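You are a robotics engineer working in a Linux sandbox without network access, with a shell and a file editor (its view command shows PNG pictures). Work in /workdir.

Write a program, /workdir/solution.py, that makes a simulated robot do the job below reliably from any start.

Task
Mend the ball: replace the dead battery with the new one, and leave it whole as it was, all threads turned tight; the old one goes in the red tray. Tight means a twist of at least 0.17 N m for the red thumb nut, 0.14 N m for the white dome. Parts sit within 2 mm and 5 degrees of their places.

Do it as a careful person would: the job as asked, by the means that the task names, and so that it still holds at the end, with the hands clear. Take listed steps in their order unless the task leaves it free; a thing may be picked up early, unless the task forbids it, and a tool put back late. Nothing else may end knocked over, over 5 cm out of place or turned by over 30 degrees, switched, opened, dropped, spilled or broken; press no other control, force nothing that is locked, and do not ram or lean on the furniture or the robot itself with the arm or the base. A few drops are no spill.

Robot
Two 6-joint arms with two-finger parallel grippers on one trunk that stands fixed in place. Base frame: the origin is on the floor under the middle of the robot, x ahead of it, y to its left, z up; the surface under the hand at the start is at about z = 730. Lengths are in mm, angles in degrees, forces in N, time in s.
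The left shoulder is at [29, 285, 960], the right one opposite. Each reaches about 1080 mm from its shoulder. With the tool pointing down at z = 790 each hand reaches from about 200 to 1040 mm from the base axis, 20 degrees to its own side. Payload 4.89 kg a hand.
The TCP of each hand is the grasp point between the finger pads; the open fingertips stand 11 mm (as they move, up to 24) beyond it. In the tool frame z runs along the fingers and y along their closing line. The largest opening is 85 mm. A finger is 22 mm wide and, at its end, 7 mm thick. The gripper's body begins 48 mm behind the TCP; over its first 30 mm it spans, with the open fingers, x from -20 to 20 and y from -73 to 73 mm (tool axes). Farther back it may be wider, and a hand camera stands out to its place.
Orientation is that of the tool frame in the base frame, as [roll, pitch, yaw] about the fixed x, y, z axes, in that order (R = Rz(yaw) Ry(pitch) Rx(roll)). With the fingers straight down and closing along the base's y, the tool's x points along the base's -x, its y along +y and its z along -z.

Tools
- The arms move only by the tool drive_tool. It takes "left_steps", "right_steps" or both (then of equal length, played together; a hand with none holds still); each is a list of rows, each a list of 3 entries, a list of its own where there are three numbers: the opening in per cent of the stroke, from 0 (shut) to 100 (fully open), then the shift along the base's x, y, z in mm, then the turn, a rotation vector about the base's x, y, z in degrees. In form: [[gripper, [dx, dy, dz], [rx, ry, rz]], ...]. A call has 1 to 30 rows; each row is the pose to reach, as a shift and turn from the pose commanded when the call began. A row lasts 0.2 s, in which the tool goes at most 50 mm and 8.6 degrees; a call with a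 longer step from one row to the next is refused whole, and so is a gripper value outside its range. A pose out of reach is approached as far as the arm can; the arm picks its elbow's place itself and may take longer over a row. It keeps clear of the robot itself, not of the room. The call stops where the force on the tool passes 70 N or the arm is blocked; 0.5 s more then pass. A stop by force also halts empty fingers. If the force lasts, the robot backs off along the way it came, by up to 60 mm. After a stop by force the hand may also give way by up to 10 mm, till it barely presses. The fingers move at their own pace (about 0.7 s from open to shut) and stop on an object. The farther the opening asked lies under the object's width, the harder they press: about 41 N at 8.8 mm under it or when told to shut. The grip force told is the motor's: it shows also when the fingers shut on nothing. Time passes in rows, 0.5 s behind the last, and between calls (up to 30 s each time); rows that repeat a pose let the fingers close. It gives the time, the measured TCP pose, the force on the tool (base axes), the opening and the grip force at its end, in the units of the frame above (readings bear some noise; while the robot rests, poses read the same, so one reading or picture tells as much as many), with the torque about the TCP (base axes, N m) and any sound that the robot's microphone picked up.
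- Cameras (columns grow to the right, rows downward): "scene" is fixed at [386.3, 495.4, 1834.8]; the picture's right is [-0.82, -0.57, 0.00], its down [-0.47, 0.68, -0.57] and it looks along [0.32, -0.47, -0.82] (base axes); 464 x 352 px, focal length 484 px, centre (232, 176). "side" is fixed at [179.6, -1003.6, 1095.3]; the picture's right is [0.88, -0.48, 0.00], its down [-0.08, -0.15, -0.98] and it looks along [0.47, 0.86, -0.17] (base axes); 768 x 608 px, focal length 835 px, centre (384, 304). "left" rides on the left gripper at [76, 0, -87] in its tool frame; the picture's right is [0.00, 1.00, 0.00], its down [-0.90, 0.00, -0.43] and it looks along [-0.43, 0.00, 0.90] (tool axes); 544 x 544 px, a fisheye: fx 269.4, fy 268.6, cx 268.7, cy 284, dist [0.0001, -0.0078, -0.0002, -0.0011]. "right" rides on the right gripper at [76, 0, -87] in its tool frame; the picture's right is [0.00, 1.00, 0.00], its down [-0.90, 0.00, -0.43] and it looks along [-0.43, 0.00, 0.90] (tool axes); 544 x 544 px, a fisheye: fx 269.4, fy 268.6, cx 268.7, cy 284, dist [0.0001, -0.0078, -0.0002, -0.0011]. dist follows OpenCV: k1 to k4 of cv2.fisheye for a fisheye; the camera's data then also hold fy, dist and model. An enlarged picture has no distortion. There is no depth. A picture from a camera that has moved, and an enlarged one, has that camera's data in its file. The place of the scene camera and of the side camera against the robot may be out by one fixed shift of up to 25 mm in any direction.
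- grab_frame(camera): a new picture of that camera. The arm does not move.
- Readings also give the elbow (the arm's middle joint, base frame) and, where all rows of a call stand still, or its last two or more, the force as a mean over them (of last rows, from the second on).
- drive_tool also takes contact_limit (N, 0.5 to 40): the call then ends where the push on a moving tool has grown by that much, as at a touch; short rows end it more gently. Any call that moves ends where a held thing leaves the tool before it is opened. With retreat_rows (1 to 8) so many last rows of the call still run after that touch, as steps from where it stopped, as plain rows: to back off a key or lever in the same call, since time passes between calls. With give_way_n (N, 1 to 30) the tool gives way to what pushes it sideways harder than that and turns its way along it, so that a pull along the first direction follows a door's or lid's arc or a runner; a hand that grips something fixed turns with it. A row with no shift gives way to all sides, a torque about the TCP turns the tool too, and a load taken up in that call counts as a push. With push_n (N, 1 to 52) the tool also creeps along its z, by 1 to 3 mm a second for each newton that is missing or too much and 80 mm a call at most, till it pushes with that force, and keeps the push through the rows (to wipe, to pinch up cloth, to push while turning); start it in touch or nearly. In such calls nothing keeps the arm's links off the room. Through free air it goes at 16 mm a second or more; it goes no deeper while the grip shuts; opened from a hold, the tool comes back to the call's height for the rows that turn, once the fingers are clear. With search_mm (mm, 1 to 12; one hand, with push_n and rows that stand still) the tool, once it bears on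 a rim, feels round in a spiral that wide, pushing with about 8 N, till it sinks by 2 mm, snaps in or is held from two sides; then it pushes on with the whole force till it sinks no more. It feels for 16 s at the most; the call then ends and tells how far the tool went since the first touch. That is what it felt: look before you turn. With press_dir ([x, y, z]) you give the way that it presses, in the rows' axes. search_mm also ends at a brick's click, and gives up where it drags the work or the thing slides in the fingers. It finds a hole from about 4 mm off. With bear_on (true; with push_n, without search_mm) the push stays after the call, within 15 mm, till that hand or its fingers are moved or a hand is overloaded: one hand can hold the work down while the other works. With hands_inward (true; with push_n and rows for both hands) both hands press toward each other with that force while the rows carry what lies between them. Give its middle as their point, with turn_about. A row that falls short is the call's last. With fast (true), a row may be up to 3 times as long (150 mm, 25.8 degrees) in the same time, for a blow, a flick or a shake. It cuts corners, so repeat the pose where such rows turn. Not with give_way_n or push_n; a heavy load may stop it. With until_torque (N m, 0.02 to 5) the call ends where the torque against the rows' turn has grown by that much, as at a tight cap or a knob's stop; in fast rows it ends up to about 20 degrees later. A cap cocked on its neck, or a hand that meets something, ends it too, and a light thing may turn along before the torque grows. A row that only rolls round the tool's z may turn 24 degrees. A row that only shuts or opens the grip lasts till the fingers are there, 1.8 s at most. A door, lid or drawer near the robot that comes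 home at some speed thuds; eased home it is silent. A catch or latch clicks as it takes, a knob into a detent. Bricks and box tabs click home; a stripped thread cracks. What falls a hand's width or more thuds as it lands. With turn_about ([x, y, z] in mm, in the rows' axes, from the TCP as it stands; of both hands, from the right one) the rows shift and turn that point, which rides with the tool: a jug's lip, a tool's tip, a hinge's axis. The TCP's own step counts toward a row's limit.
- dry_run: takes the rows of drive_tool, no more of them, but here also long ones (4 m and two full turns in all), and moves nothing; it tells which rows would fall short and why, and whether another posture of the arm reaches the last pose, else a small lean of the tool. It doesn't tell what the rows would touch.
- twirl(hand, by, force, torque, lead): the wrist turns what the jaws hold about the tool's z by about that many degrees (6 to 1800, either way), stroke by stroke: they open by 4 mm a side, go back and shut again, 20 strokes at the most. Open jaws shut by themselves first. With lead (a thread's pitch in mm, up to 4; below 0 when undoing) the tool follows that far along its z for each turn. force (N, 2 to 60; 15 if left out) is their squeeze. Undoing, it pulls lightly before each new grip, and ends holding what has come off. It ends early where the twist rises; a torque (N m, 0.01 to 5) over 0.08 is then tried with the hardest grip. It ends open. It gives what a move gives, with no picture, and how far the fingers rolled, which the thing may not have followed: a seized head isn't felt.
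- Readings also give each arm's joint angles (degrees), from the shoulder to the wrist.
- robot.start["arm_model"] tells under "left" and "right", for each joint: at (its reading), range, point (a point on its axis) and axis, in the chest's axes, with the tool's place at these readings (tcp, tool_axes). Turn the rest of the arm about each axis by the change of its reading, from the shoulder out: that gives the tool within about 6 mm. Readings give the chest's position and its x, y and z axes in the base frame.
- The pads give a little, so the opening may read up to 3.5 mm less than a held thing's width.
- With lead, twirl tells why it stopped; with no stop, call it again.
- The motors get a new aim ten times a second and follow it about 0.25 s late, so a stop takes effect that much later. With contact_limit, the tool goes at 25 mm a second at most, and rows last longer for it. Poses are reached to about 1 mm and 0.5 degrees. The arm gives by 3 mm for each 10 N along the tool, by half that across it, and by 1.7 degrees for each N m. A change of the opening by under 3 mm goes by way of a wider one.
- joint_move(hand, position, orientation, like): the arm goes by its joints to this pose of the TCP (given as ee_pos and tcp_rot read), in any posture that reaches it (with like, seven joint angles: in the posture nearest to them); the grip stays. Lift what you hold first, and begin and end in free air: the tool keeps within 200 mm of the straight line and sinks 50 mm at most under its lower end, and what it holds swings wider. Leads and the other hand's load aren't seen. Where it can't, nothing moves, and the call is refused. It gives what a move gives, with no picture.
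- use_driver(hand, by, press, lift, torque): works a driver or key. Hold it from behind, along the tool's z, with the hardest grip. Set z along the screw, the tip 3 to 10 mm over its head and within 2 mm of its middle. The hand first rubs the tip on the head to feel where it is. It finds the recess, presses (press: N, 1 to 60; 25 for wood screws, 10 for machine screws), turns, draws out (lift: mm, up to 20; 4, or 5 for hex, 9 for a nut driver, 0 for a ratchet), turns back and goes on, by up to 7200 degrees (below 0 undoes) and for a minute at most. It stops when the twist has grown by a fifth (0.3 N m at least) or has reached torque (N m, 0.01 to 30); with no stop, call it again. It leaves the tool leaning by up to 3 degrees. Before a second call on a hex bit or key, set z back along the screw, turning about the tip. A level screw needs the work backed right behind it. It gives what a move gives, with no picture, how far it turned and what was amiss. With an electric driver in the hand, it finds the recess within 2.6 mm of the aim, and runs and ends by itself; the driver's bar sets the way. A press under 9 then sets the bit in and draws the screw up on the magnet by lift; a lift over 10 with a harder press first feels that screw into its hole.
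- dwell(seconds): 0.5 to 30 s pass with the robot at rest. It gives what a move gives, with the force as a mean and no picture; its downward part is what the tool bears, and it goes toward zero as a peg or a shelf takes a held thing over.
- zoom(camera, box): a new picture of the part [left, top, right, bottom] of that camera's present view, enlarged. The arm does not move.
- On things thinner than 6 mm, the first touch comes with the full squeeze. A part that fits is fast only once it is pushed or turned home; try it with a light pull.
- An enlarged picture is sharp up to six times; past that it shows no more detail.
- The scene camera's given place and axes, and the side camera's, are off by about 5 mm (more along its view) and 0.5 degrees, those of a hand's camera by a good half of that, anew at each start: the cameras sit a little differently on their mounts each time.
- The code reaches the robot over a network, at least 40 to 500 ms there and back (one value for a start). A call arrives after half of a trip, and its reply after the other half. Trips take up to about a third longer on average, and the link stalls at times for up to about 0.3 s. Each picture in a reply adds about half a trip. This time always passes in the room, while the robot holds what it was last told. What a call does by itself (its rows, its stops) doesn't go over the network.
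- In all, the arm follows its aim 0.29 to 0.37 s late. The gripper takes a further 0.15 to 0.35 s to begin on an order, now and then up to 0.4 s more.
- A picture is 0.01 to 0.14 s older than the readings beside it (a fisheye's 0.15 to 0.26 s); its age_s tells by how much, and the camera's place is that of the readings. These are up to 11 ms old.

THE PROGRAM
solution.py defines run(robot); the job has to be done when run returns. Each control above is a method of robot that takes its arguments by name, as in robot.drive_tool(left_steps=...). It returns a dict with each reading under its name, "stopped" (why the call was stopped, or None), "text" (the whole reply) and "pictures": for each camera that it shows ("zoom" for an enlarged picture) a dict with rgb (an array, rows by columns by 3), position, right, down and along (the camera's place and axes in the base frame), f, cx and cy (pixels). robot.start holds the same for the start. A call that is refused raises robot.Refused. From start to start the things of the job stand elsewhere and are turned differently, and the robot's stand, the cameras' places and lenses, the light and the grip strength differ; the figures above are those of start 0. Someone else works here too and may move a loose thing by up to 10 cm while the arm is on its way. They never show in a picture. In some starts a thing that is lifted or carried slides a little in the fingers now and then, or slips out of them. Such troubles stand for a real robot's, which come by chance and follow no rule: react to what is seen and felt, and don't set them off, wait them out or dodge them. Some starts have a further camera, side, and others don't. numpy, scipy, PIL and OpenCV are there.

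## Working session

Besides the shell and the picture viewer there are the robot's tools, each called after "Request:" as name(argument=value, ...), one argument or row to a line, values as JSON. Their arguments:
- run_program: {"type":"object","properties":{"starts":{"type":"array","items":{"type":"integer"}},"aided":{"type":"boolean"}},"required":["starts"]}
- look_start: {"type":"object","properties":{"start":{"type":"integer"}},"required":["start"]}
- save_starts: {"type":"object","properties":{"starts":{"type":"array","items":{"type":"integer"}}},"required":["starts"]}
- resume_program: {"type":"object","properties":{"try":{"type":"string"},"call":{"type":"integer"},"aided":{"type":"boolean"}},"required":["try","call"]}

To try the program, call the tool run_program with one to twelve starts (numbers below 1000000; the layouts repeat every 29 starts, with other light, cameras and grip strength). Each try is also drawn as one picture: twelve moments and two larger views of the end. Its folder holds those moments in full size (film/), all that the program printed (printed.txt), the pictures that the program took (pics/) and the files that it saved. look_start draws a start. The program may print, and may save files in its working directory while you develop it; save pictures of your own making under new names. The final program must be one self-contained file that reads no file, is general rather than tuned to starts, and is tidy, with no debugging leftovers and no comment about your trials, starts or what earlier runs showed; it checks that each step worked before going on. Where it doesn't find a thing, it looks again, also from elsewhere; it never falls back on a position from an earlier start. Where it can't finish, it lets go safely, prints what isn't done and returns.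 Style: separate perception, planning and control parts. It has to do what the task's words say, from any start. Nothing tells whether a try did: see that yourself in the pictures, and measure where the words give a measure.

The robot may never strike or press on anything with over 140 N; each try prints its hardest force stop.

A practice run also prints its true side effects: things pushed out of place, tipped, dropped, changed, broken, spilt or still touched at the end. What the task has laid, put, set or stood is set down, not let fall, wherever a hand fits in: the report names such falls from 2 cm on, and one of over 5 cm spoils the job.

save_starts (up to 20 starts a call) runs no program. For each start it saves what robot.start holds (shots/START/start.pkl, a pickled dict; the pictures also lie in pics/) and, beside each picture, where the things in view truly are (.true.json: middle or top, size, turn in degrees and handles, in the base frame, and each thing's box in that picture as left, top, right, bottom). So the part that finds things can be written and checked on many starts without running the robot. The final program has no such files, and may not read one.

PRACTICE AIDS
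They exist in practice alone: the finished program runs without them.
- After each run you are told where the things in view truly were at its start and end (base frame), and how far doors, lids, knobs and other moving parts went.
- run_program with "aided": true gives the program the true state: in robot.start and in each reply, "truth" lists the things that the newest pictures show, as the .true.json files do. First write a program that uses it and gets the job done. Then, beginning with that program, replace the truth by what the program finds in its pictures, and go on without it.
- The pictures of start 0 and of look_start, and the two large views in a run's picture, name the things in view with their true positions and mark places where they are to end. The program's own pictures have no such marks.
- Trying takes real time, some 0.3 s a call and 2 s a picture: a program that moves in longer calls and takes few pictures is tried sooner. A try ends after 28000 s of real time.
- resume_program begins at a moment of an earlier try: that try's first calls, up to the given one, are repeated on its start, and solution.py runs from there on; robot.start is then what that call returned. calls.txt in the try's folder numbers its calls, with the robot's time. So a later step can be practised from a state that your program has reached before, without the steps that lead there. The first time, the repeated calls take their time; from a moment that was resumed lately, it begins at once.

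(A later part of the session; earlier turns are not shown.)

Request:
run_program(
  starts=[399,400,401,402,403,404,405,406,407,408,409,415],
)

```text
start 399: the program ran to its end; ended at 1239 s after 432 calls; force stops 0; side effects: none; picture: runs/050_start399/film.png
truly, at the start (base frame, mm): new battery middle [702.0, 164.0, 744.0], turned 38.0 degrees; white dome middle [771.0, 40.0, 836.0], turned -90.0 degrees; ball scrap top [771.0, -140.0, 734.0], turned -90.0 degrees; grey terminal plug middle [612.0, -368.0, 748.0], turned -90.0 degrees; blue blade fuse middle [560.0, -368.0, 749.0], turned 0.0 degrees; plug-in relay middle [668.0, -368.0, 752.0], turned 0.0 degrees; round buzzer middle [614.0, -422.0, 749.0], turned -90.0 degrees; green terminal plug middle [558.0, -422.0, 748.0], turned -90.0 degrees; kitting plate middle [641.0, -395.0, 738.0], turned -90.0 degrees; red blade fuse middle [668.0, -422.0, 749.0], turned 0.0 degrees; radio controller middle [723.0, -395.0, 747.0], turned -90.0 degrees; red tray middle [771.0, -140.0, 744.0], turned -90.0 degrees; ball robot middle [771.0, 40.0, 790.0], turned -90.0 degrees; blue plug middle [601.0, 419.0, 736.0], turned 90.0 degrees; yellow plug middle [646.0, 409.0, 736.0], turned 90.0 degrees; grey plug middle [691.0, 424.0, 736.0], turned -90.0 degrees
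truly, at the end (base frame, mm): new battery middle [743.0, 41.0, 805.0], turned -91.0 degrees; electronics deck middle [771.0, 40.0, 828.0], turned -92.0 degrees; red thumb nut middle [771.0, 40.0, 842.0], turned -146.0 degrees; white dome middle [771.0, 40.0, 836.0], turned -92.0 degrees; dead battery middle [770.0, -140.0, 748.0], turned 90.0 degrees; ball scrap top [771.0, -140.0, 734.0], turned -90.0 degrees; green terminal plug middle [558.0, -422.0, 748.0], turned -90.0 degrees; blue blade fuse middle [560.0, -368.0, 749.0], turned 0.0 degrees; round buzzer middle [614.0, -422.0, 749.0], turned -90.0 degrees; grey terminal plug middle [612.0, -368.0, 748.0], turned -90.0 degrees; blue plug middle [601.0, 419.0, 736.0], turned 90.0 degrees; red blade fuse middle [668.0, -422.0, 749.0], turned 0.0 degrees; plug-in relay middle [668.0, -368.0, 752.0], turned 0.0 degrees; yellow plug middle [646.0, 409.0, 736.0], turned 90.0 degrees; kitting plate middle [641.0, -395.0, 738.0], turned -90.0 degrees; grey plug middle [691.0, 424.0, 736.0], turned -90.0 degrees
The red thumb nut is turned tight with 0.47 N m.
The white dome is turned tight with 0.25 N m.
The ball is mended.

start 400: the program ran to its end; ended at 1405 s after 469 calls; force stops 0; side effects: none; picture: runs/050_start400/film.png
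truly, at the start (base frame, mm): new battery middle [748.0, 162.0, 744.0], turned -52.0 degrees; white dome middle [871.0, 90.0, 836.0], turned -90.0 degrees; ball scrap top [871.0, -90.0, 734.0], turned -90.0 degrees; blue blade fuse middle [660.0, -318.0, 749.0], turned 0.0 degrees; grey terminal plug middle [712.0, -318.0, 748.0], turned -90.0 degrees; green terminal plug middle [658.0, -372.0, 748.0], turned -90.0 degrees; round buzzer middle [714.0, -372.0, 749.0], turned -90.0 degrees; plug-in relay middle [768.0, -318.0, 752.0], turned 0.0 degrees; kitting plate middle [741.0, -345.0, 738.0], turned -90.0 degrees; red blade fuse middle [768.0, -372.0, 749.0], turned 0.0 degrees; blue plug middle [701.0, 469.0, 736.0], turned 90.0 degrees; yellow plug middle [746.0, 459.0, 736.0], turned 90.0 degrees; radio controller middle [823.0, -345.0, 747.0], turned -90.0 degrees; grey plug middle [791.0, 474.0, 736.0], turned -90.0 degrees; green plug middle [836.0, 463.0, 736.0], turned 90.0 degrees; red tray middle [871.0, -90.0, 744.0], turned -90.0 degrees
truly, at the end (base frame, mm): new battery middle [843.0, 91.0, 805.0], turned -91.0 degrees; red thumb nut middle [871.0, 90.0, 842.0], turned -118.0 degrees; white dome middle [871.0, 90.0, 836.0], turned -87.0 degrees; dead battery middle [871.0, -91.0, 748.0], turned 90.0 degrees; ball scrap top [871.0, -90.0, 734.0], turned -90.0 degrees; green terminal plug middle [658.0, -372.0, 748.0], turned -90.0 degrees; blue blade fuse middle [660.0, -318.0, 749.0], turned 0.0 degrees; round buzzer middle [714.0, -372.0, 749.0], turned -90.0 degrees; blue plug middle [701.0, 469.0, 736.0], turned 90.0 degrees; grey terminal plug middle [712.0, -318.0, 748.0], turned -90.0 degrees; yellow plug middle [746.0, 459.0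, 736.0], turned 90.0 degrees; red blade fuse middle [768.0, -372.0, 749.0], turned 0.0 degrees; kitting plate middle [741.0, -345.0, 738.0], turned -90.0 degrees; plug-in relay middle [768.0, -318.0, 752.0], turned 0.0 degrees; grey plug middle [791.0, 474.0, 736.0], turned -90.0 degrees; radio controller middle [823.0, -345.0, 747.0], turned -90.0 degrees
The red thumb nut is turned tight with 0.37 N m.
The white dome is turned tight with 0.43 N m.
The ball is mended.

start 401: the program ran to its end; ended at 1291 s after 433 calls; force stops 0; side effects: none; picture: runs/050_start401/film.png
truly, at the start (base frame, mm): new battery middle [787.0, 184.0, 744.0], turned -126.0 degrees; white dome middle [771.0, 40.0, 836.0], turned -90.0 degrees; ball scrap top [771.0, -140.0, 734.0], turned -90.0 degrees; blue blade fuse middle [560.0, -368.0, 749.0], turned 0.0 degrees; grey terminal plug middle [612.0, -368.0, 748.0], turned -90.0 degrees; plug-in relay middle [668.0, -368.0, 752.0], turned 0.0 degrees; red tray middle [771.0, -140.0, 744.0], turned -90.0 degrees; blue plug middle [601.0, 419.0, 736.0], turned 90.0 degrees; yellow plug middle [646.0, 409.0, 736.0], turned 90.0 degrees; ball robot middle [771.0, 40.0, 790.0], turned -90.0 degrees; green terminal plug middle [558.0, -422.0, 748.0], turned -90.0 degrees; round buzzer middle [614.0, -422.0, 749.0], turned -90.0 degrees; kitting plate middle [641.0, -395.0, 738.0], turned -90.0 degrees; red blade fuse middle [668.0, -422.0, 749.0], turned 0.0 degrees; radio controller middle [723.0, -395.0, 747.0], turned -90.0 degrees; grey plug middle [691.0, 424.0, 736.0], turned -90.0 degrees
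truly, at the end (base frame, mm): new battery middle [743.0, 40.0, 805.0], turned -91.0 degrees; electronics deck middle [771.0, 40.0, 828.0], turned -91.0 degrees; red thumb nut middle [771.0, 40.0, 842.0], turned -112.0 degrees; white dome middle [771.0, 40.0, 836.0], turned -88.0 degrees; dead battery middle [771.0, -140.0, 748.0], turned 90.0 degrees; ball scrap top [771.0, -140.0, 734.0], turned -90.0 degrees; green terminal plug middle [558.0, -422.0, 748.0], turned -90.0 degrees; blue blade fuse middle [560.0, -368.0, 749.0], turned 0.0 degrees; round buzzer middle [614.0, -422.0, 749.0], turned -90.0 degrees; grey terminal plug middle [612.0, -368.0, 748.0], turned -90.0 degrees; blue plug middle [601.0, 419.0, 736.0], turned 90.0 degrees; red blade fuse middle [668.0, -422.0, 749.0], turned 0.0 degrees; plug-in relay middle [668.0, -368.0, 752.0], turned 0.0 degrees; yellow plug middle [646.0, 409.0, 736.0], turned 90.0 degrees; kitting plate middle [641.0, -395.0, 738.0], turned -90.0 degrees; grey plug middle [691.0, 424.0, 736.0], turned -90.0 degrees
The red thumb nut is turned tight with 0.43 N m.
The white dome is turned tight with 0.22 N m.
The ball is mended.

start 402: the program ran to its end; ended at 1434 s after 473 calls; force stops 0; side effects: none; picture: runs/050_start402/film.png
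truly, at the start (base frame, mm): new battery middle [769.0, 138.0, 744.0], turned 52.0 degrees; white dome middle [871.0, 90.0, 836.0], turned -90.0 degrees; ball scrap top [871.0, -90.0, 734.0], turned -90.0 degrees; blue blade fuse middle [660.0, -318.0, 749.0], turned 0.0 degrees; grey terminal plug middle [712.0, -318.0, 748.0], turned -90.0 degrees; green terminal plug middle [658.0, -372.0, 748.0], turned -90.0 degrees; plug-in relay middle [768.0, -318.0, 752.0], turned 0.0 degrees; round buzzer middle [714.0, -372.0, 749.0], turned -90.0 degrees; blue plug middle [701.0, 469.0, 736.0], turned 90.0 degrees; kitting plate middle [741.0, -345.0, 738.0], turned -90.0 degrees; red blade fuse middle [768.0, -372.0, 749.0], turned 0.0 degrees; yellow plug middle [746.0, 459.0, 736.0], turned 90.0 degrees
truly, at the end (base frame, mm): new battery middle [843.0, 91.0, 805.0], turned -91.0 degrees; red thumb nut middle [871.0, 90.0, 842.0], turned -119.0 degrees; white dome middle [871.0, 90.0, 836.0], turned -87.0 degrees; dead battery middle [871.0, -90.0, 748.0], turned 90.0 degrees; ball scrap top [871.0, -90.0, 734.0], turned -90.0 degrees; green terminal plug middle [658.0, -372.0, 748.0], turned -90.0 degrees; blue blade fuse middle [660.0, -318.0, 749.0], turned 0.0 degrees; round buzzer middle [714.0, -372.0, 749.0], turned -90.0 degrees; blue plug middle [701.0, 469.0, 736.0], turned 90.0 degrees; grey terminal plug middle [712.0, -318.0, 748.0], turned -90.0 degrees; yellow plug middle [746.0, 459.0, 736.0], turned 90.0 degrees; red blade fuse middle [768.0, -372.0, 749.0], turned 0.0 degrees; kitting plate middle [741.0, -345.0, 738.0], turned -90.0 degrees; plug-in relay middle [768.0, -318.0, 752.0], turned 0.0 degrees; grey plug middle [791.0, 474.0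, 736.0], turned -90.0 degrees; radio controller middle [823.0, -345.0, 747.0], turned -90.0 degrees
The red thumb nut is turned tight with 0.43 N m.
The white dome is turned tight with 0.45 N m.
The ball is mended.

start 403: the program ran to its end; ended at 1254 s after 439 calls; force stops 0; side effects: none; picture: runs/050_start403/film.png
truly, at the start (base frame, mm): new battery middle [712.0, 145.0, 744.0], turned -130.0 degrees; white dome middle [821.0, -10.0, 836.0], turned -90.0 degrees; ball scrap top [821.0, -190.0, 734.0], turned -90.0 degrees; blue blade fuse middle [610.0, -418.0, 749.0], turned 0.0 degrees; grey terminal plug middle [662.0, -418.0, 748.0], turned -90.0 degrees; green terminal plug middle [608.0, -472.0, 748.0], turned -90.0 degrees; plug-in relay middle [718.0, -418.0, 752.0], turned 0.0 degrees; round buzzer middle [664.0, -472.0, 749.0], turned -90.0 degrees; blue plug middle [651.0, 369.0, 736.0], turned 90.0 degrees; kitting plate middle [691.0, -445.0, 738.0], turned -90.0 degrees; yellow plug middle [696.0, 359.0, 736.0], turned 90.0 degrees; red blade fuse middle [718.0, -472.0, 749.0], turned 0.0 degrees; red tray middle [821.0, -190.0, 744.0], turned -90.0 degrees; radio controller middle [773.0, -445.0, 747.0], turned -90.0 degrees; grey plug middle [741.0, 374.0, 736.0], turned -90.0 degrees; ball robot middle [821.0, -10.0, 790.0], turned -90.0 degrees
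truly, at the end (base frame, mm): new battery middle [793.0, -10.0, 805.0], turned -91.0 degrees; white dome middle [821.0, -10.0, 836.0], turned -87.0 degrees; dead battery middle [820.0, -191.0, 748.0], turned -90.0 degrees; ball scrap top [821.0, -190.0, 734.0], turned -90.0 degrees; blue blade fuse middle [610.0, -418.0, 749.0], turned 0.0 degrees; green terminal plug middle [608.0, -472.0, 748.0], turned -90.0 degrees; grey terminal plug middle [662.0, -418.0, 748.0], turned -90.0 degrees; round buzzer middle [664.0, -472.0, 749.0], turned -90.0 degrees; blue plug middle [651.0, 369.0, 736.0], turned 90.0 degrees; plug-in relay middle [718.0, -418.0, 752.0], turned 0.0 degrees; kitting plate middle [691.0, -445.0, 738.0], turned -90.0 degrees; red blade fuse middle [718.0, -472.0, 749.0], turned 0.0 degrees; yellow plug middle [696.0, 359.0, 736.0], turned 90.0 degrees; grey plug middle [741.0, 374.0, 736.0], turned -90.0 degrees; radio controller middle [773.0, -445.0, 747.0], turned -90.0 degrees; green plug middle [786.0, 363.0, 736.0], turned 90.0 degrees
Trying again: the red thumb nut slipped out.
The red thumb nut is turned tight with 0.35 N m.
The white dome is turned tight with 0.55 N m.
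The ball is mended.

start 404: the program ran to its end; ended at 1581 s after 500 calls; force stops 0; side effects: none; picture: runs/050_start404/film.png
truly, at the start (base frame, mm): new battery middle [734.0, 162.0, 744.0], turned 86.0 degrees; white dome middle [771.0, -10.0, 836.0], turned -90.0 degrees; ball scrap top [771.0, -190.0, 734.0], turned -90.0 degrees; plug-in relay middle [668.0, -418.0, 752.0], turned 0.0 degrees; grey terminal plug middle [612.0, -418.0, 748.0], turned -90.0 degrees; blue blade fuse middle [560.0, -418.0, 749.0], turned 0.0 degrees; round buzzer middle [614.0, -472.0, 749.0], turned -90.0 degrees; radio controller middle [723.0, -445.0, 747.0], turned -90.0 degrees; red blade fuse middle [668.0, -472.0, 749.0], turned 0.0 degrees; kitting plate middle [641.0, -445.0, 738.0], turned -90.0 degrees; green terminal plug middle [558.0, -472.0, 748.0], turned -90.0 degrees; red tray middle [771.0, -190.0, 744.0], turned -90.0 degrees; blue plug middle [601.0, 369.0, 736.0], turned 90.0 degrees; yellow plug middle [646.0, 359.0, 736.0], turned 90.0 degrees; grey plug middle [691.0, 374.0, 736.0], turned -90.0 degrees; green plug middle [736.0, 363.0, 736.0], turned 90.0 degrees
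truly, at the end (base frame, mm): new battery middle [743.0, -9.0, 805.0], turned -91.0 degrees; electronics deck middle [771.0, -10.0, 828.0], turned -91.0 degrees; red thumb nut middle [771.0, -10.0, 842.0], turned -126.0 degrees; white dome middle [771.0, -10.0, 836.0], turned -89.0 degrees; dead battery middle [771.0, -190.0, 748.0], turned -90.0 degrees; ball scrap top [771.0, -190.0, 734.0], turned -90.0 degrees; blue blade fuse middle [560.0, -418.0, 749.0], turned 0.0 degrees; green terminal plug middle [558.0, -472.0, 748.0], turned -90.0 degrees; grey terminal plug middle [612.0, -418.0, 748.0], turned -90.0 degrees; round buzzer middle [614.0, -472.0, 749.0], turned -90.0 degrees; blue plug middle [601.0, 369.0, 736.0], turned 90.0 degrees; plug-in relay middle [668.0, -418.0, 752.0], turned 0.0 degrees; red blade fuse middle [668.0, -472.0, 749.0], turned 0.0 degrees; kitting plate middle [641.0, -445.0, 738.0], turned -90.0 degrees; yellow plug middle [646.0, 359.0, 736.0], turned 90.0 degrees; grey plug middle [691.0, 374.0, 736.0], turned -90.0 degrees
Trying again: the new battery slipped out.
The red thumb nut is turned tight with 0.48 N m.
The white dome is turned tight with 0.45 N m.
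The ball is mended.

start 405: the program ran to its end; ended at 1279 s after 440 calls; force stops 0; side effects: none; picture: runs/050_start405/film.png
truly, at the start (base frame, mm): new battery middle [868.0, 274.0, 744.0], turned -151.0 degrees; white dome middle [821.0, 90.0, 836.0], turned -90.0 degrees; ball scrap top [821.0, -90.0, 734.0], turned -90.0 degrees; blue blade fuse middle [610.0, -318.0, 749.0], turned 0.0 degrees; grey terminal plug middle [662.0, -318.0, 748.0], turned -90.0 degrees; green terminal plug middle [608.0, -372.0, 748.0], turned -90.0 degrees; round buzzer middle [664.0, -372.0, 749.0], turned -90.0 degrees; plug-in relay middle [718.0, -318.0, 752.0], turned 0.0 degrees; blue plug middle [651.0, 469.0, 736.0], turned 90.0 degrees; kitting plate middle [691.0, -345.0, 738.0], turned -90.0 degrees; yellow plug middle [696.0, 459.0, 736.0], turned 90.0 degrees; red blade fuse middle [718.0, -372.0, 749.0], turned 0.0 degrees; grey plug middle [741.0, 474.0, 736.0], turned -90.0 degrees; radio controller middle [773.0, -345.0, 747.0], turned -90.0 degrees; ball robot middle [821.0, 90.0, 790.0], turned -90.0 degrees
truly, at the end (base frame, mm): new battery middle [793.0, 91.0, 805.0], turned -91.0 degrees; electronics deck middle [821.0, 90.0, 828.0], turned -91.0 degrees; red thumb nut middle [821.0, 90.0, 842.0], turned -150.0 degrees; white dome middle [821.0, 90.0, 836.0], turned -100.0 degrees; dead battery middle [821.0, -90.0, 748.0], turned 90.0 degrees; ball scrap top [821.0, -90.0, 734.0], turned -90.0 degrees; green terminal plug middle [608.0, -372.0, 748.0], turned -90.0 degrees; blue blade fuse middle [610.0, -318.0, 749.0], turned 0.0 degrees; round buzzer middle [664.0, -372.0, 749.0], turned -90.0 degrees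; blue plug middle [651.0, 469.0, 736.0], turned 90.0 degrees; grey terminal plug middle [662.0, -318.0, 748.0], turned -90.0 degrees; yellow plug middle [696.0, 459.0, 736.0], turned 90.0 degrees; red blade fuse middle [718.0, -372.0, 749.0], turned 0.0 degrees; kitting plate middle [691.0, -345.0, 738.0], turned -90.0 degrees; plug-in relay middle [718.0, -318.0, 752.0], turned 0.0 degrees; grey plug middle [741.0, 474.0, 736.0], turned -90.0 degrees
The red thumb nut is turned tight with 0.44 N m.
The white dome is turned tight with 0.27 N m.
The ball is mended.

start 406: the program ran to its end; ended at 1366 s after 443 calls; force stops 0; side effects: none; picture: runs/050_start406/film.png
truly, at the start (base frame, mm): new battery middle [765.0, 148.0, 744.0], turned 143.0 degrees; white dome middle [821.0, -10.0, 836.0], turned -90.0 degrees; ball scrap top [821.0, -190.0, 734.0], turned -90.0 degrees; blue blade fuse middle [610.0, -418.0, 749.0], turned 0.0 degrees; grey terminal plug middle [662.0, -418.0, 748.0], turned -90.0 degrees; green terminal plug middle [608.0, -472.0, 748.0], turned -90.0 degrees; plug-in relay middle [718.0, -418.0, 752.0], turned 0.0 degrees; blue plug middle [651.0, 369.0, 736.0], turned 90.0 degrees; yellow plug middle [696.0, 359.0, 736.0], turned 90.0 degrees; round buzzer middle [664.0, -472.0, 749.0], turned -90.0 degrees; kitting plate middle [691.0, -445.0, 738.0], turned -90.0 degrees; red tray middle [821.0, -190.0, 744.0], turned -90.0 degrees; grey plug middle [741.0, 374.0, 736.0], turned -90.0 degrees; green plug middle [786.0, 363.0, 736.0], turned 90.0 degrees; red blade fuse middle [718.0, -472.0, 749.0], turned 0.0 degrees; ball robot middle [821.0, -10.0, 790.0], turned -90.0 degrees
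truly, at the end (base frame, mm): new battery middle [793.0, -10.0, 805.0], turned -91.0 degrees; white dome middle [821.0, -10.0, 836.0], turned -89.0 degrees; dead battery middle [821.0, -190.0, 748.0], turned -90.0 degrees; ball scrap top [821.0, -190.0, 734.0], turned -90.0 degrees; blue blade fuse middle [610.0, -418.0, 749.0], turned 0.0 degrees; green terminal plug middle [608.0, -472.0, 748.0], turned -90.0 degrees; grey terminal plug middle [662.0, -418.0, 748.0], turned -90.0 degrees; round buzzer middle [664.0, -472.0, 749.0], turned -90.0 degrees; blue plug middle [651.0, 369.0, 736.0], turned 90.0 degrees; plug-in relay middle [718.0, -418.0, 752.0], turned 0.0 degrees; kitting plate middle [691.0, -445.0, 738.0], turned -90.0 degrees; red blade fuse middle [718.0, -472.0, 749.0], turned 0.0 degrees; yellow plug middle [696.0, 359.0, 736.0], turned 90.0 degrees; grey plug middle [741.0, 374.0, 736.0], turned -90.0 degrees; radio controller middle [773.0, -445.0, 747.0], turned -90.0 degrees; green plug middle [786.0, 363.0, 736.0], turned 90.0 degrees
The red thumb nut is turned tight with 0.37 N m.
The white dome is turned tight with 0.26 N m.
The ball is mended.

start 407: the program ran to its end; ended at 1245 s after 432 calls; force stops 0; side effects: none; picture: runs/050_start407/film.png
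truly, at the start (base frame, mm): new battery middle [696.0, 229.0, 744.0], turned 46.0 degrees; white dome middle [771.0, 40.0, 836.0], turned -90.0 degrees; ball scrap top [771.0, -140.0, 734.0], turned -90.0 degrees; blue blade fuse middle [560.0, -368.0, 749.0], turned 0.0 degrees; grey terminal plug middle [612.0, -368.0, 748.0], turned -90.0 degrees; plug-in relay middle [668.0, -368.0, 752.0], turned 0.0 degrees; round buzzer middle [614.0, -422.0, 749.0], turned -90.0 degrees; green terminal plug middle [558.0, -422.0, 748.0], turned -90.0 degrees; kitting plate middle [641.0, -395.0, 738.0], turned -90.0 degrees; red blade fuse middle [668.0, -422.0, 749.0], turned 0.0 degrees; radio controller middle [723.0, -395.0, 747.0], turned -90.0 degrees; blue plug middle [601.0, 419.0, 736.0], turned 90.0 degrees; yellow plug middle [646.0, 409.0, 736.0], turned 90.0 degrees; red tray middle [771.0, -140.0, 744.0], turned -90.0 degrees; grey plug middle [691.0, 424.0, 736.0], turned -90.0 degrees; green plug middle [736.0, 413.0, 736.0], turned 90.0 degrees
truly, at the end (base frame, mm): new battery middle [743.0, 40.0, 805.0], turned -91.0 degrees; electronics deck middle [771.0, 40.0, 828.0], turned -92.0 degrees; red thumb nut middle [771.0, 40.0, 842.0], turned -139.0 degrees; white dome middle [771.0, 40.0, 836.0], turned -99.0 degrees; dead battery middle [771.0, -140.0, 748.0], turned 90.0 degrees; ball scrap top [771.0, -140.0, 734.0], turned -90.0 degrees; green terminal plug middle [558.0, -422.0, 748.0], turned -90.0 degrees; blue blade fuse middle [560.0, -368.0, 749.0], turned 0.0 degrees; round buzzer middle [614.0, -422.0, 749.0], turned -90.0 degrees; grey terminal plug middle [612.0, -368.0, 748.0], turned -90.0 degrees; blue plug middle [601.0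, 419.0, 736.0], turned 90.0 degrees; red blade fuse middle [668.0, -422.0, 749.0], turned 0.0 degrees; plug-in relay middle [668.0, -368.0, 752.0], turned 0.0 degrees; yellow plug middle [646.0, 409.0, 736.0], turned 90.0 degrees; kitting plate middle [641.0, -395.0, 738.0], turned -90.0 degrees; grey plug middle [691.0, 424.0, 736.0], turned -90.0 degrees
The red thumb nut is turned tight with 0.38 N m.
The white dome is turned tight with 0.24 N m.
The ball is mended.

start 408: the program ran to its end; ended at 1261 s after 446 calls; force stops 0; side effects: none; picture: runs/050_start408/film.png
truly, at the start (base frame, mm): new battery middle [794.0, 203.0, 744.0], turned -165.0 degrees; white dome middle [821.0, -10.0, 836.0], turned -90.0 degrees; ball scrap top [821.0, -190.0, 734.0], turned -90.0 degrees; blue plug middle [651.0, 369.0, 736.0], turned 90.0 degrees; blue blade fuse middle [610.0, -418.0, 749.0], turned 0.0 degrees; yellow plug middle [696.0, 359.0, 736.0], turned 90.0 degrees; grey terminal plug middle [662.0, -418.0, 748.0], turned -90.0 degrees; grey plug middle [741.0, 374.0, 736.0], turned -90.0 degrees; plug-in relay middle [718.0, -418.0, 752.0], turned 0.0 degrees; green terminal plug middle [608.0, -472.0, 748.0], turned -90.0 degrees; ball robot middle [821.0, -10.0, 790.0], turned -90.0 degrees; red tray middle [821.0, -190.0, 744.0], turned -90.0 degrees; round buzzer middle [664.0, -472.0, 749.0], turned -90.0 degrees; green plug middle [786.0, 363.0, 736.0], turned 90.0 degrees; kitting plate middle [691.0, -445.0, 738.0], turned -90.0 degrees; red blade fuse middle [718.0, -472.0, 749.0], turned 0.0 degrees
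truly, at the end (base frame, mm): new battery middle [793.0, -9.0, 805.0], turned -91.0 degrees; white dome middle [821.0, -10.0, 836.0], turned -93.0 degrees; dead battery middle [821.0, -190.0, 748.0], turned -90.0 degrees; ball scrap top [821.0, -190.0, 734.0], turned -90.0 degrees; blue blade fuse middle [610.0, -418.0, 749.0], turned 0.0 degrees; green terminal plug middle [608.0, -472.0, 748.0], turned -90.0 degrees; grey terminal plug middle [662.0, -418.0, 748.0], turned -90.0 degrees; round buzzer middle [664.0, -472.0, 749.0], turned -90.0 degrees; blue plug middle [651.0, 369.0, 736.0], turned 90.0 degrees; plug-in relay middle [718.0, -418.0, 752.0], turned 0.0 degrees; kitting plate middle [691.0, -445.0, 738.0], turned -90.0 degrees; red blade fuse middle [718.0, -472.0, 749.0], turned 0.0 degrees; yellow plug middle [696.0, 359.0, 736.0], turned 90.0 degrees; grey plug middle [741.0, 374.0, 736.0], turned -90.0 degrees; radio controller middle [773.0, -445.0, 747.0], turned -90.0 degrees; green plug middle [786.0, 363.0, 736.0], turned 90.0 degrees
The red thumb nut is turned tight with 0.37 N m.
The white dome is turned tight with 0.48 N m.
The ball is mended.

start 409: the program ran to its end; ended at 1206 s after 400 calls; force stops 0; side effects: none; picture: runs/050_start409/film.png
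truly, at the start (base frame, mm): new battery middle [779.0, 315.0, 744.0], turned 168.0 degrees; white dome middle [821.0, 90.0, 836.0], turned -90.0 degrees; ball scrap top [821.0, -90.0, 734.0], turned -90.0 degrees; blue blade fuse middle [610.0, -318.0, 749.0], turned 0.0 degrees; blue plug middle [651.0, 469.0, 736.0], turned 90.0 degrees; yellow plug middle [696.0, 459.0, 736.0], turned 90.0 degrees; grey terminal plug middle [663.0, -318.0, 748.0], turned -90.0 degrees; ball robot middle [821.0, 90.0, 790.0], turned -90.0 degrees; plug-in relay middle [718.0, -318.0, 752.0], turned 0.0 degrees; grey plug middle [741.0, 474.0, 736.0], turned -90.0 degrees; green terminal plug middle [609.0, -372.0, 748.0], turned -90.0 degrees; red tray middle [821.0, -90.0, 744.0], turned -90.0 degrees
truly, at the end (base frame, mm): new battery middle [793.0, 91.0, 805.0], turned -91.0 degrees; electronics deck middle [821.0, 90.0, 828.0], turned -91.0 degrees; red thumb nut middle [821.0, 90.0, 842.0], turned -118.0 degrees; white dome middle [821.0, 90.0, 836.0], turned -93.0 degrees; dead battery middle [821.0, -90.0, 748.0], turned 90.0 degrees; ball scrap top [821.0, -90.0, 734.0], turned -90.0 degrees; green terminal plug middle [609.0, -372.0, 748.0], turned -90.0 degrees; blue blade fuse middle [610.0, -318.0, 749.0], turned 0.0 degrees; round buzzer middle [664.0, -372.0, 749.0], turned -90.0 degrees; blue plug middle [651.0, 469.0, 736.0], turned 90.0 degrees; grey terminal plug middle [663.0, -318.0, 748.0], turned -90.0 degrees; red blade fuse middle [718.0, -372.0, 749.0], turned 0.0 degrees; yellow plug middle [696.0, 459.0, 736.0], turned 90.0 degrees; kitting plate middle [691.0, -345.0, 738.0], turned -90.0 degrees; plug-in relay middle [718.0, -318.0, 752.0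], turned 0.0 degrees; grey plug middle [741.0, 474.0, 736.0], turned -90.0 degrees
The red thumb nut is turned tight with 0.50 N m.
The white dome is turned tight with 0.40 N m.
The ball is mended.

start 415: the program ran to its end; ended at 1217 s after 433 calls; force stops 0; side effects: none; picture: runs/050_start415/film.png
truly, at the start (base frame, mm): new battery middle [787.0, 183.0, 744.0], turned 136.0 degrees; white dome middle [771.0, 40.0, 836.0], turned -90.0 degrees; ball scrap top [771.0, -140.0, 734.0], turned -90.0 degrees; grey terminal plug middle [612.0, -368.0, 748.0], turned -90.0 degrees; plug-in relay middle [668.0, -368.0, 752.0], turned 0.0 degrees; blue blade fuse middle [560.0, -368.0, 749.0], turned 0.0 degrees; round buzzer middle [614.0, -422.0, 749.0], turned -90.0 degrees; green terminal plug middle [558.0, -422.0, 748.0], turned -90.0 degrees; red blade fuse middle [668.0, -422.0, 749.0], turned 0.0 degrees; kitting plate middle [641.0, -395.0, 738.0], turned -90.0 degrees; radio controller middle [723.0, -395.0, 747.0], turned -90.0 degrees; red tray middle [771.0, -140.0, 744.0], turned -90.0 degrees; yellow plug middle [646.0, 409.0, 736.0], turned 90.0 degrees; blue plug middle [601.0, 419.0, 736.0], turned 90.0 degrees; grey plug middle [691.0, 424.0, 736.0], turned -90.0 degrees; green plug middle [736.0, 413.0, 736.0], turned 90.0 degrees
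truly, at the end (base frame, mm): new battery middle [743.0, 40.0, 805.0], turned -91.0 degrees; electronics deck middle [771.0, 40.0, 828.0], turned -92.0 degrees; red thumb nut middle [771.0, 40.0, 842.0], turned -166.0 degrees; white dome middle [771.0, 40.0, 836.0], turned -88.0 degrees; dead battery middle [771.0, -140.0, 748.0], turned 90.0 degrees; ball scrap top [771.0, -140.0, 734.0], turned -90.0 degrees; green terminal plug middle [558.0, -422.0, 748.0], turned -90.0 degrees; blue blade fuse middle [560.0, -368.0, 749.0], turned 0.0 degrees; round buzzer middle [614.0, -422.0, 749.0], turned -90.0 degrees; grey terminal plug middle [612.0, -368.0, 748.0], turned -90.0 degrees; blue plug middle [601.0, 419.0, 736.0], turned 90.0 degrees; red blade fuse middle [668.0, -422.0, 749.0], turned 0.0 degrees; plug-in relay middle [668.0, -368.0, 752.0], turned 0.0 degrees; yellow plug middle [646.0, 409.0, 736.0], turned 90.0 degrees; kitting plate middle [641.0, -395.0, 738.0], turned -90.0 degrees; grey plug middle [691.0, 424.0, 736.0], turned -90.0 degrees
The red thumb nut is turned tight with 0.42 N m.
The white dome is turned tight with 0.26 N m.
The ball is mended.
```

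```bash
cd /workdir && cmp solution.py dev/keep/solution_v6.py && cmp solution.py runs/050_start415/solution.py && echo same_file; ls runs/050_start403/pics | tail -24; ls runs/050_start403/film; tail -60 runs/050_start403/calls.txt | tr '\n' ';'
```

```text
same_file
427_zoom.json
427_zoom.png
435_zoom.json
435_zoom.png
441_zoom.json
441_zoom.png
443_zoom.json
443_zoom.png
446_zoom.json
446_zoom.png
448_zoom.json
448_zoom.png
468_zoom.json
468_zoom.png
470_zoom.json
470_zoom.png
472_zoom.json
472_zoom.png
474_zoom.json
474_zoom.png
476_zoom.json
476_zoom.png
478_zoom.json
478_zoom.png
00_0s.png
01_31s.png
02_59s.png
03_94s.png
04_122s.png
05_193s.png
06_301s.png
07_476s.png
08_589s.png
09_730s.png
10_998s.png
11_1254s.png
380 1101.3 s drive_tool;381 1101.4 s zoom;382 1103.0 s drive_tool;383 1106.2 s drive_tool;384 1106.3 s zoom;385 1109.5 s drive_tool;386 1109.6 s zoom;387 1111.6 s drive_tool;388 1113.2 s drive_tool;389 1114.7 s dwell;390 1116.5 s drive_tool;391 1118.0 s dwell;392 1124.8 s drive_tool;393 1126.3 s drive_tool;394 1126.4 s zoom;395 1128.1 s drive_tool;396 1131.9 s drive_tool;397 1133.9 s drive_tool;398 1135.3 s drive_tool;399 1139.7 s drive_tool;400 1139.7 s zoom;401 1144.2 s drive_tool;402 1144.2 s zoom;403 1146.0 s drive_tool;404 1149.1 s drive_tool;405 1149.2 s zoom;406 1152.5 s drive_tool;407 1152.5 s zoom;408 1193.0 s twirl;409 1195.7 s drive_tool;410 1197.6 s drive_tool;411 1199.0 s drive_tool;412 1200.0 s dwell;413 1201.1 s dwell;414 1202.2 s dwell;415 1203.5 s drive_tool;416 1204.6 s dwell;417 1205.7 s dwell;418 1206.8 s dwell;419 1208.1 s drive_tool;420 1209.2 s dwell;421 1210.2 s dwell;422 1211.3 s dwell;423 1213.0 s drive_tool;424 1214.5 s drive_tool;425 1219.0 s drive_tool;426 1219.1 s zoom;427 1223.5 s drive_tool;428 1223.6 s zoom;429 1228.7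 s drive_tool;430 1228.8 s zoom;431 1233.2 s drive_tool;432 1233.3 s zoom;433 1239.0 s drive_tool;434 1239.1 s zoom;435 1243.5 s drive_tool;436 1243.6 s zoom;437 1250.6 s drive_tool;438 1251.5 s drive_tool;439 1253.7 s drive_tool;
```

View /workdir/runs/050_start403/film.png

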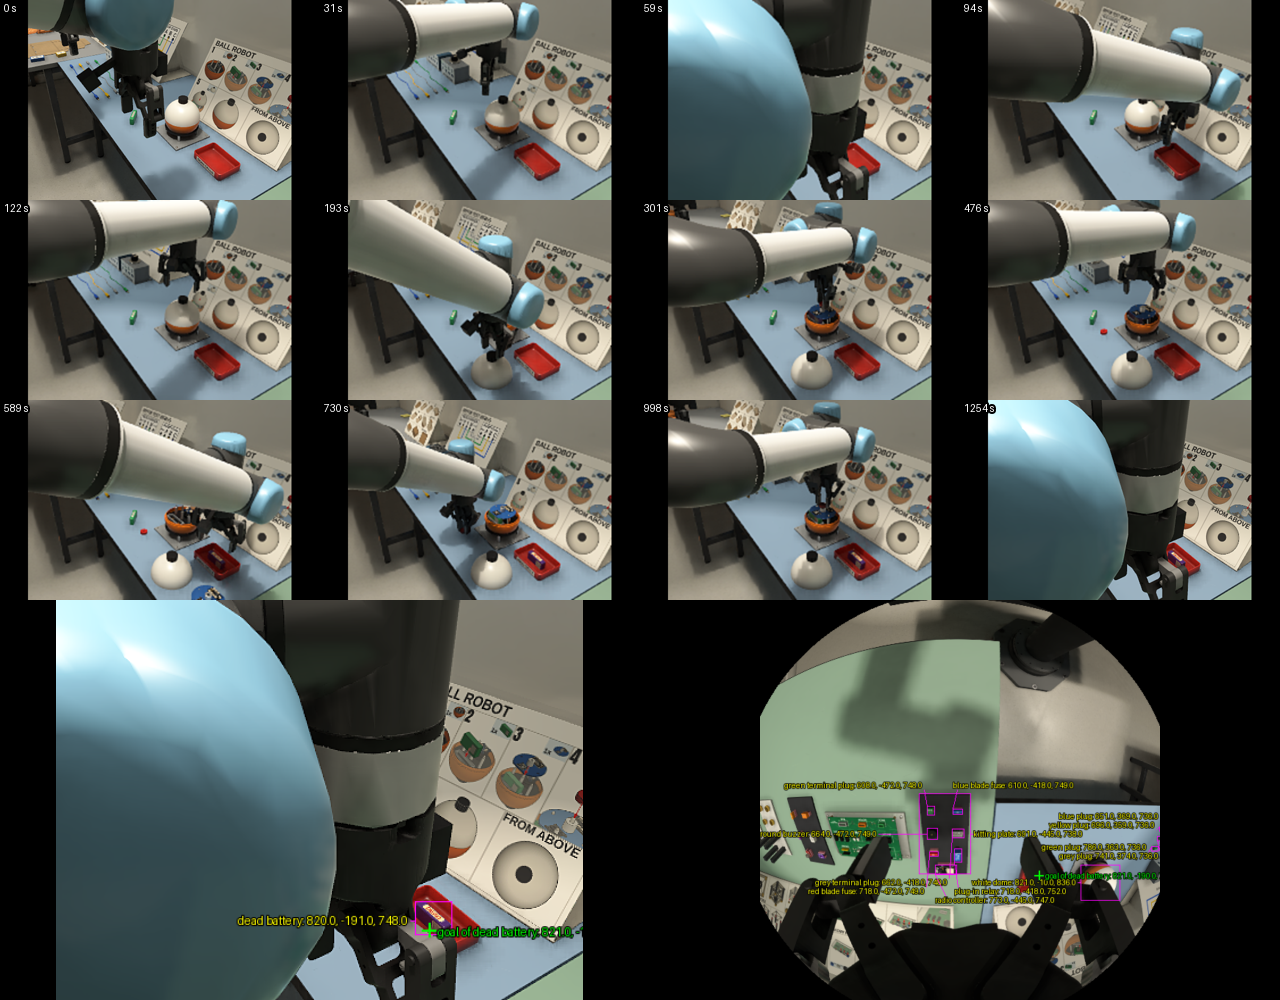

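View /workdir/runs/050_start404/film.png

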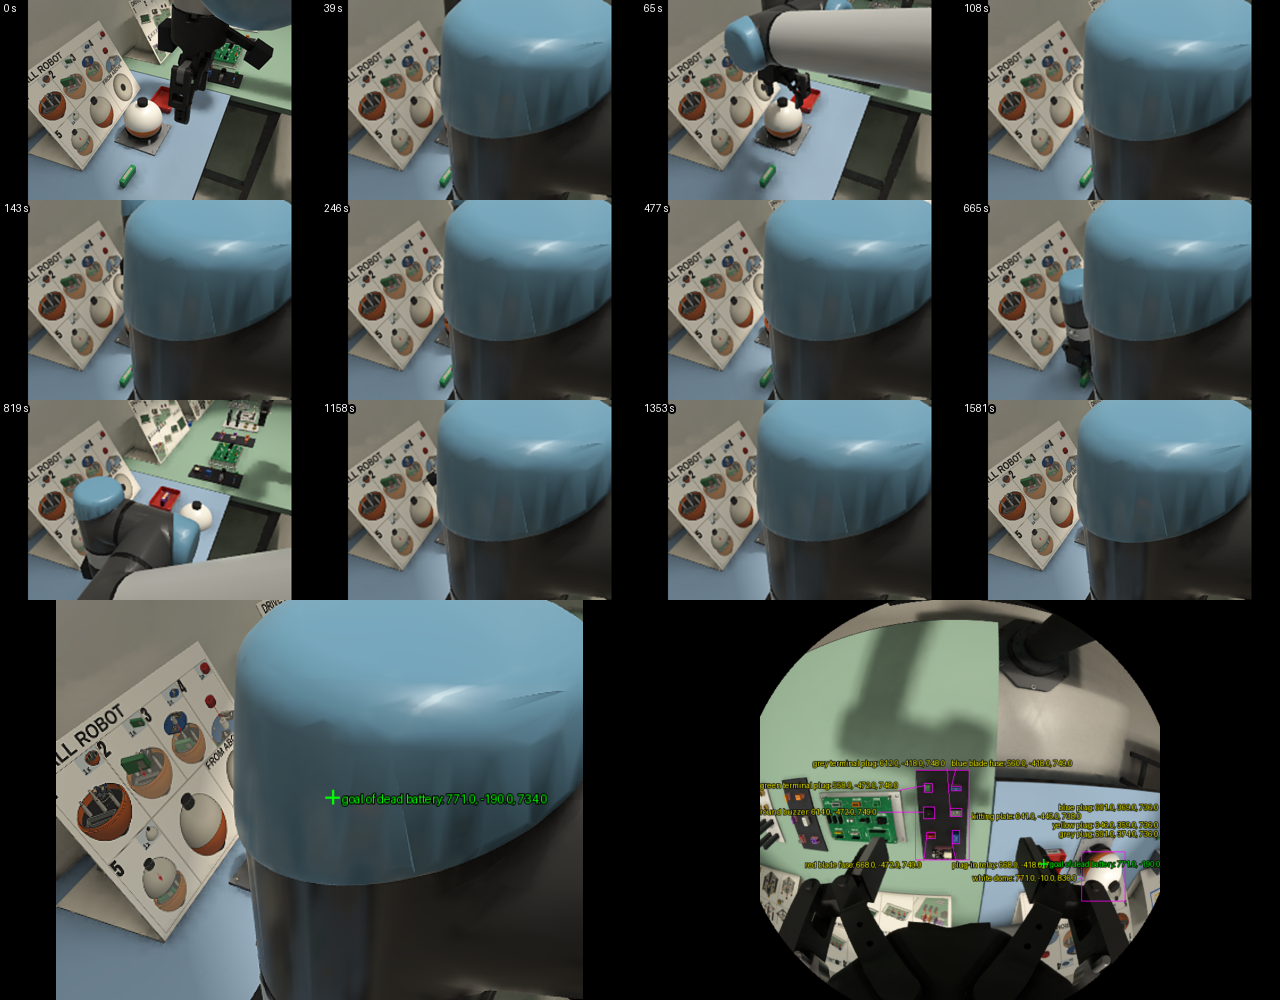

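```bash
cd /workdir && python - <<'EOF'
import glob, cv2, numpy as np
cols = []
for s in [399,400,401,402,403,404,405,406,407,408,409,415]:
    z = sorted(glob.glob(f'runs/050_start{s}/pics/*_zoom.png'))
    tiles = [cv2.resize(cv2.imread(z[i]), (210, 210), interpolation=cv2.INTER_AREA) for i in (-16, -5, -1)]
    cv2.putText(tiles[0], str(s), (4, 20), cv2.FONT_HERSHEY_SIMPLEX, 0.7, (0, 255, 255), 2)
    cols.append(np.vstack(tiles))
cv2.imwrite('/tmp/v/final_check.png', np.vstack([np.hstack(cols[:6]), np.hstack(cols[6:])]))
EOF
```

```text
(no output)
```

View /tmp/v/final_check.png

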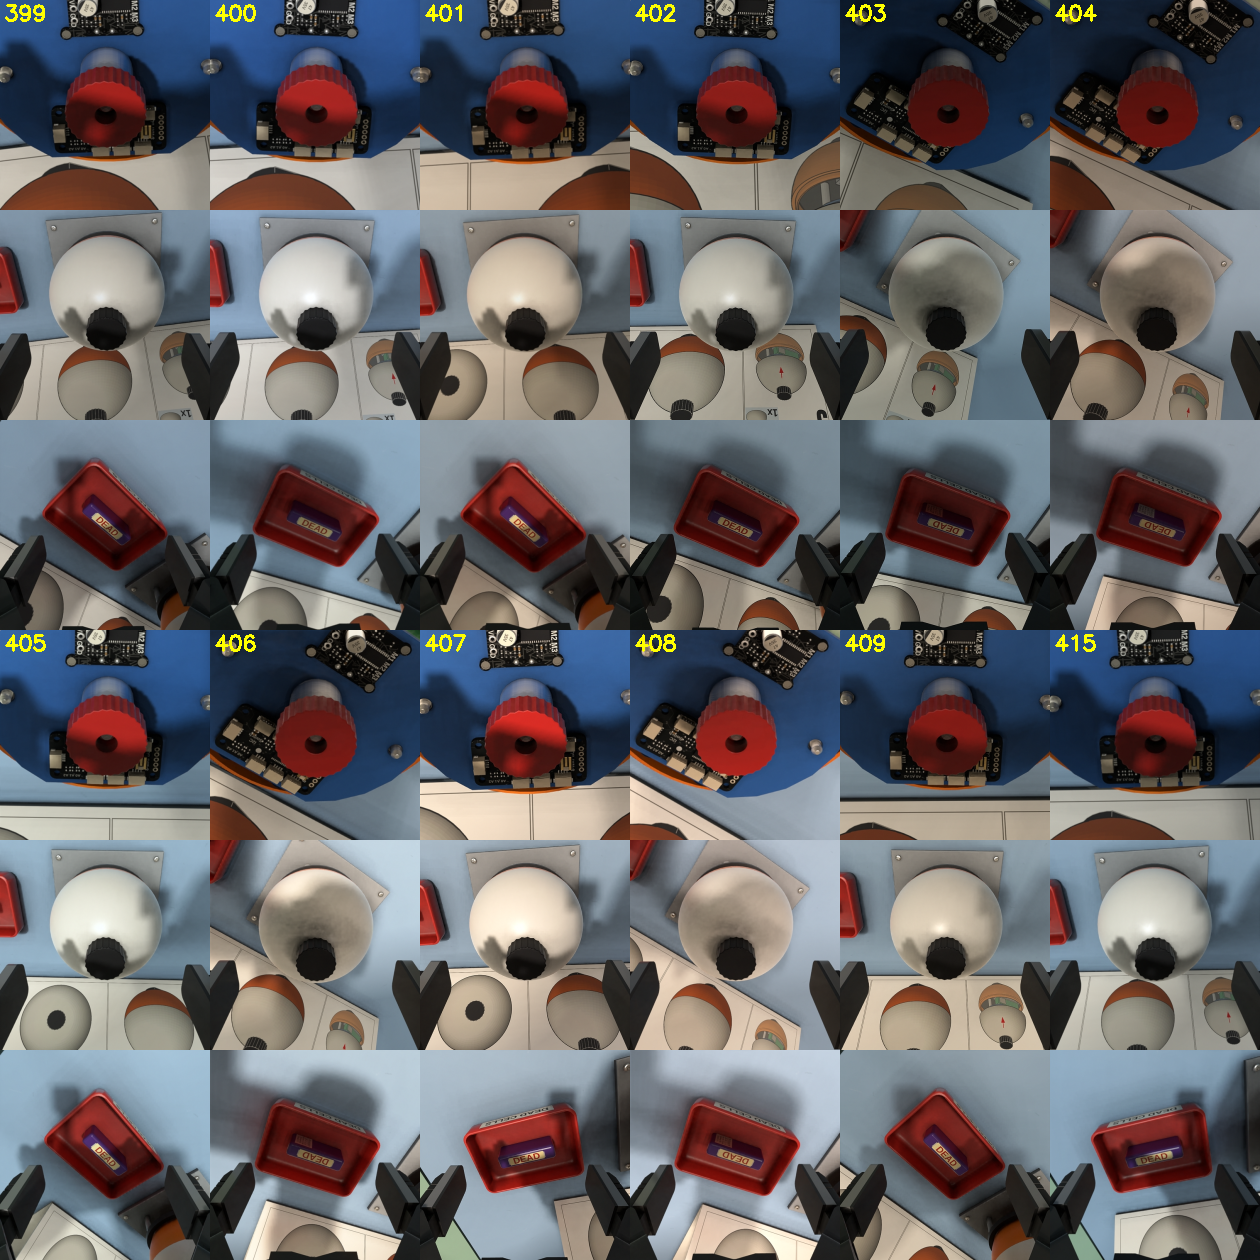

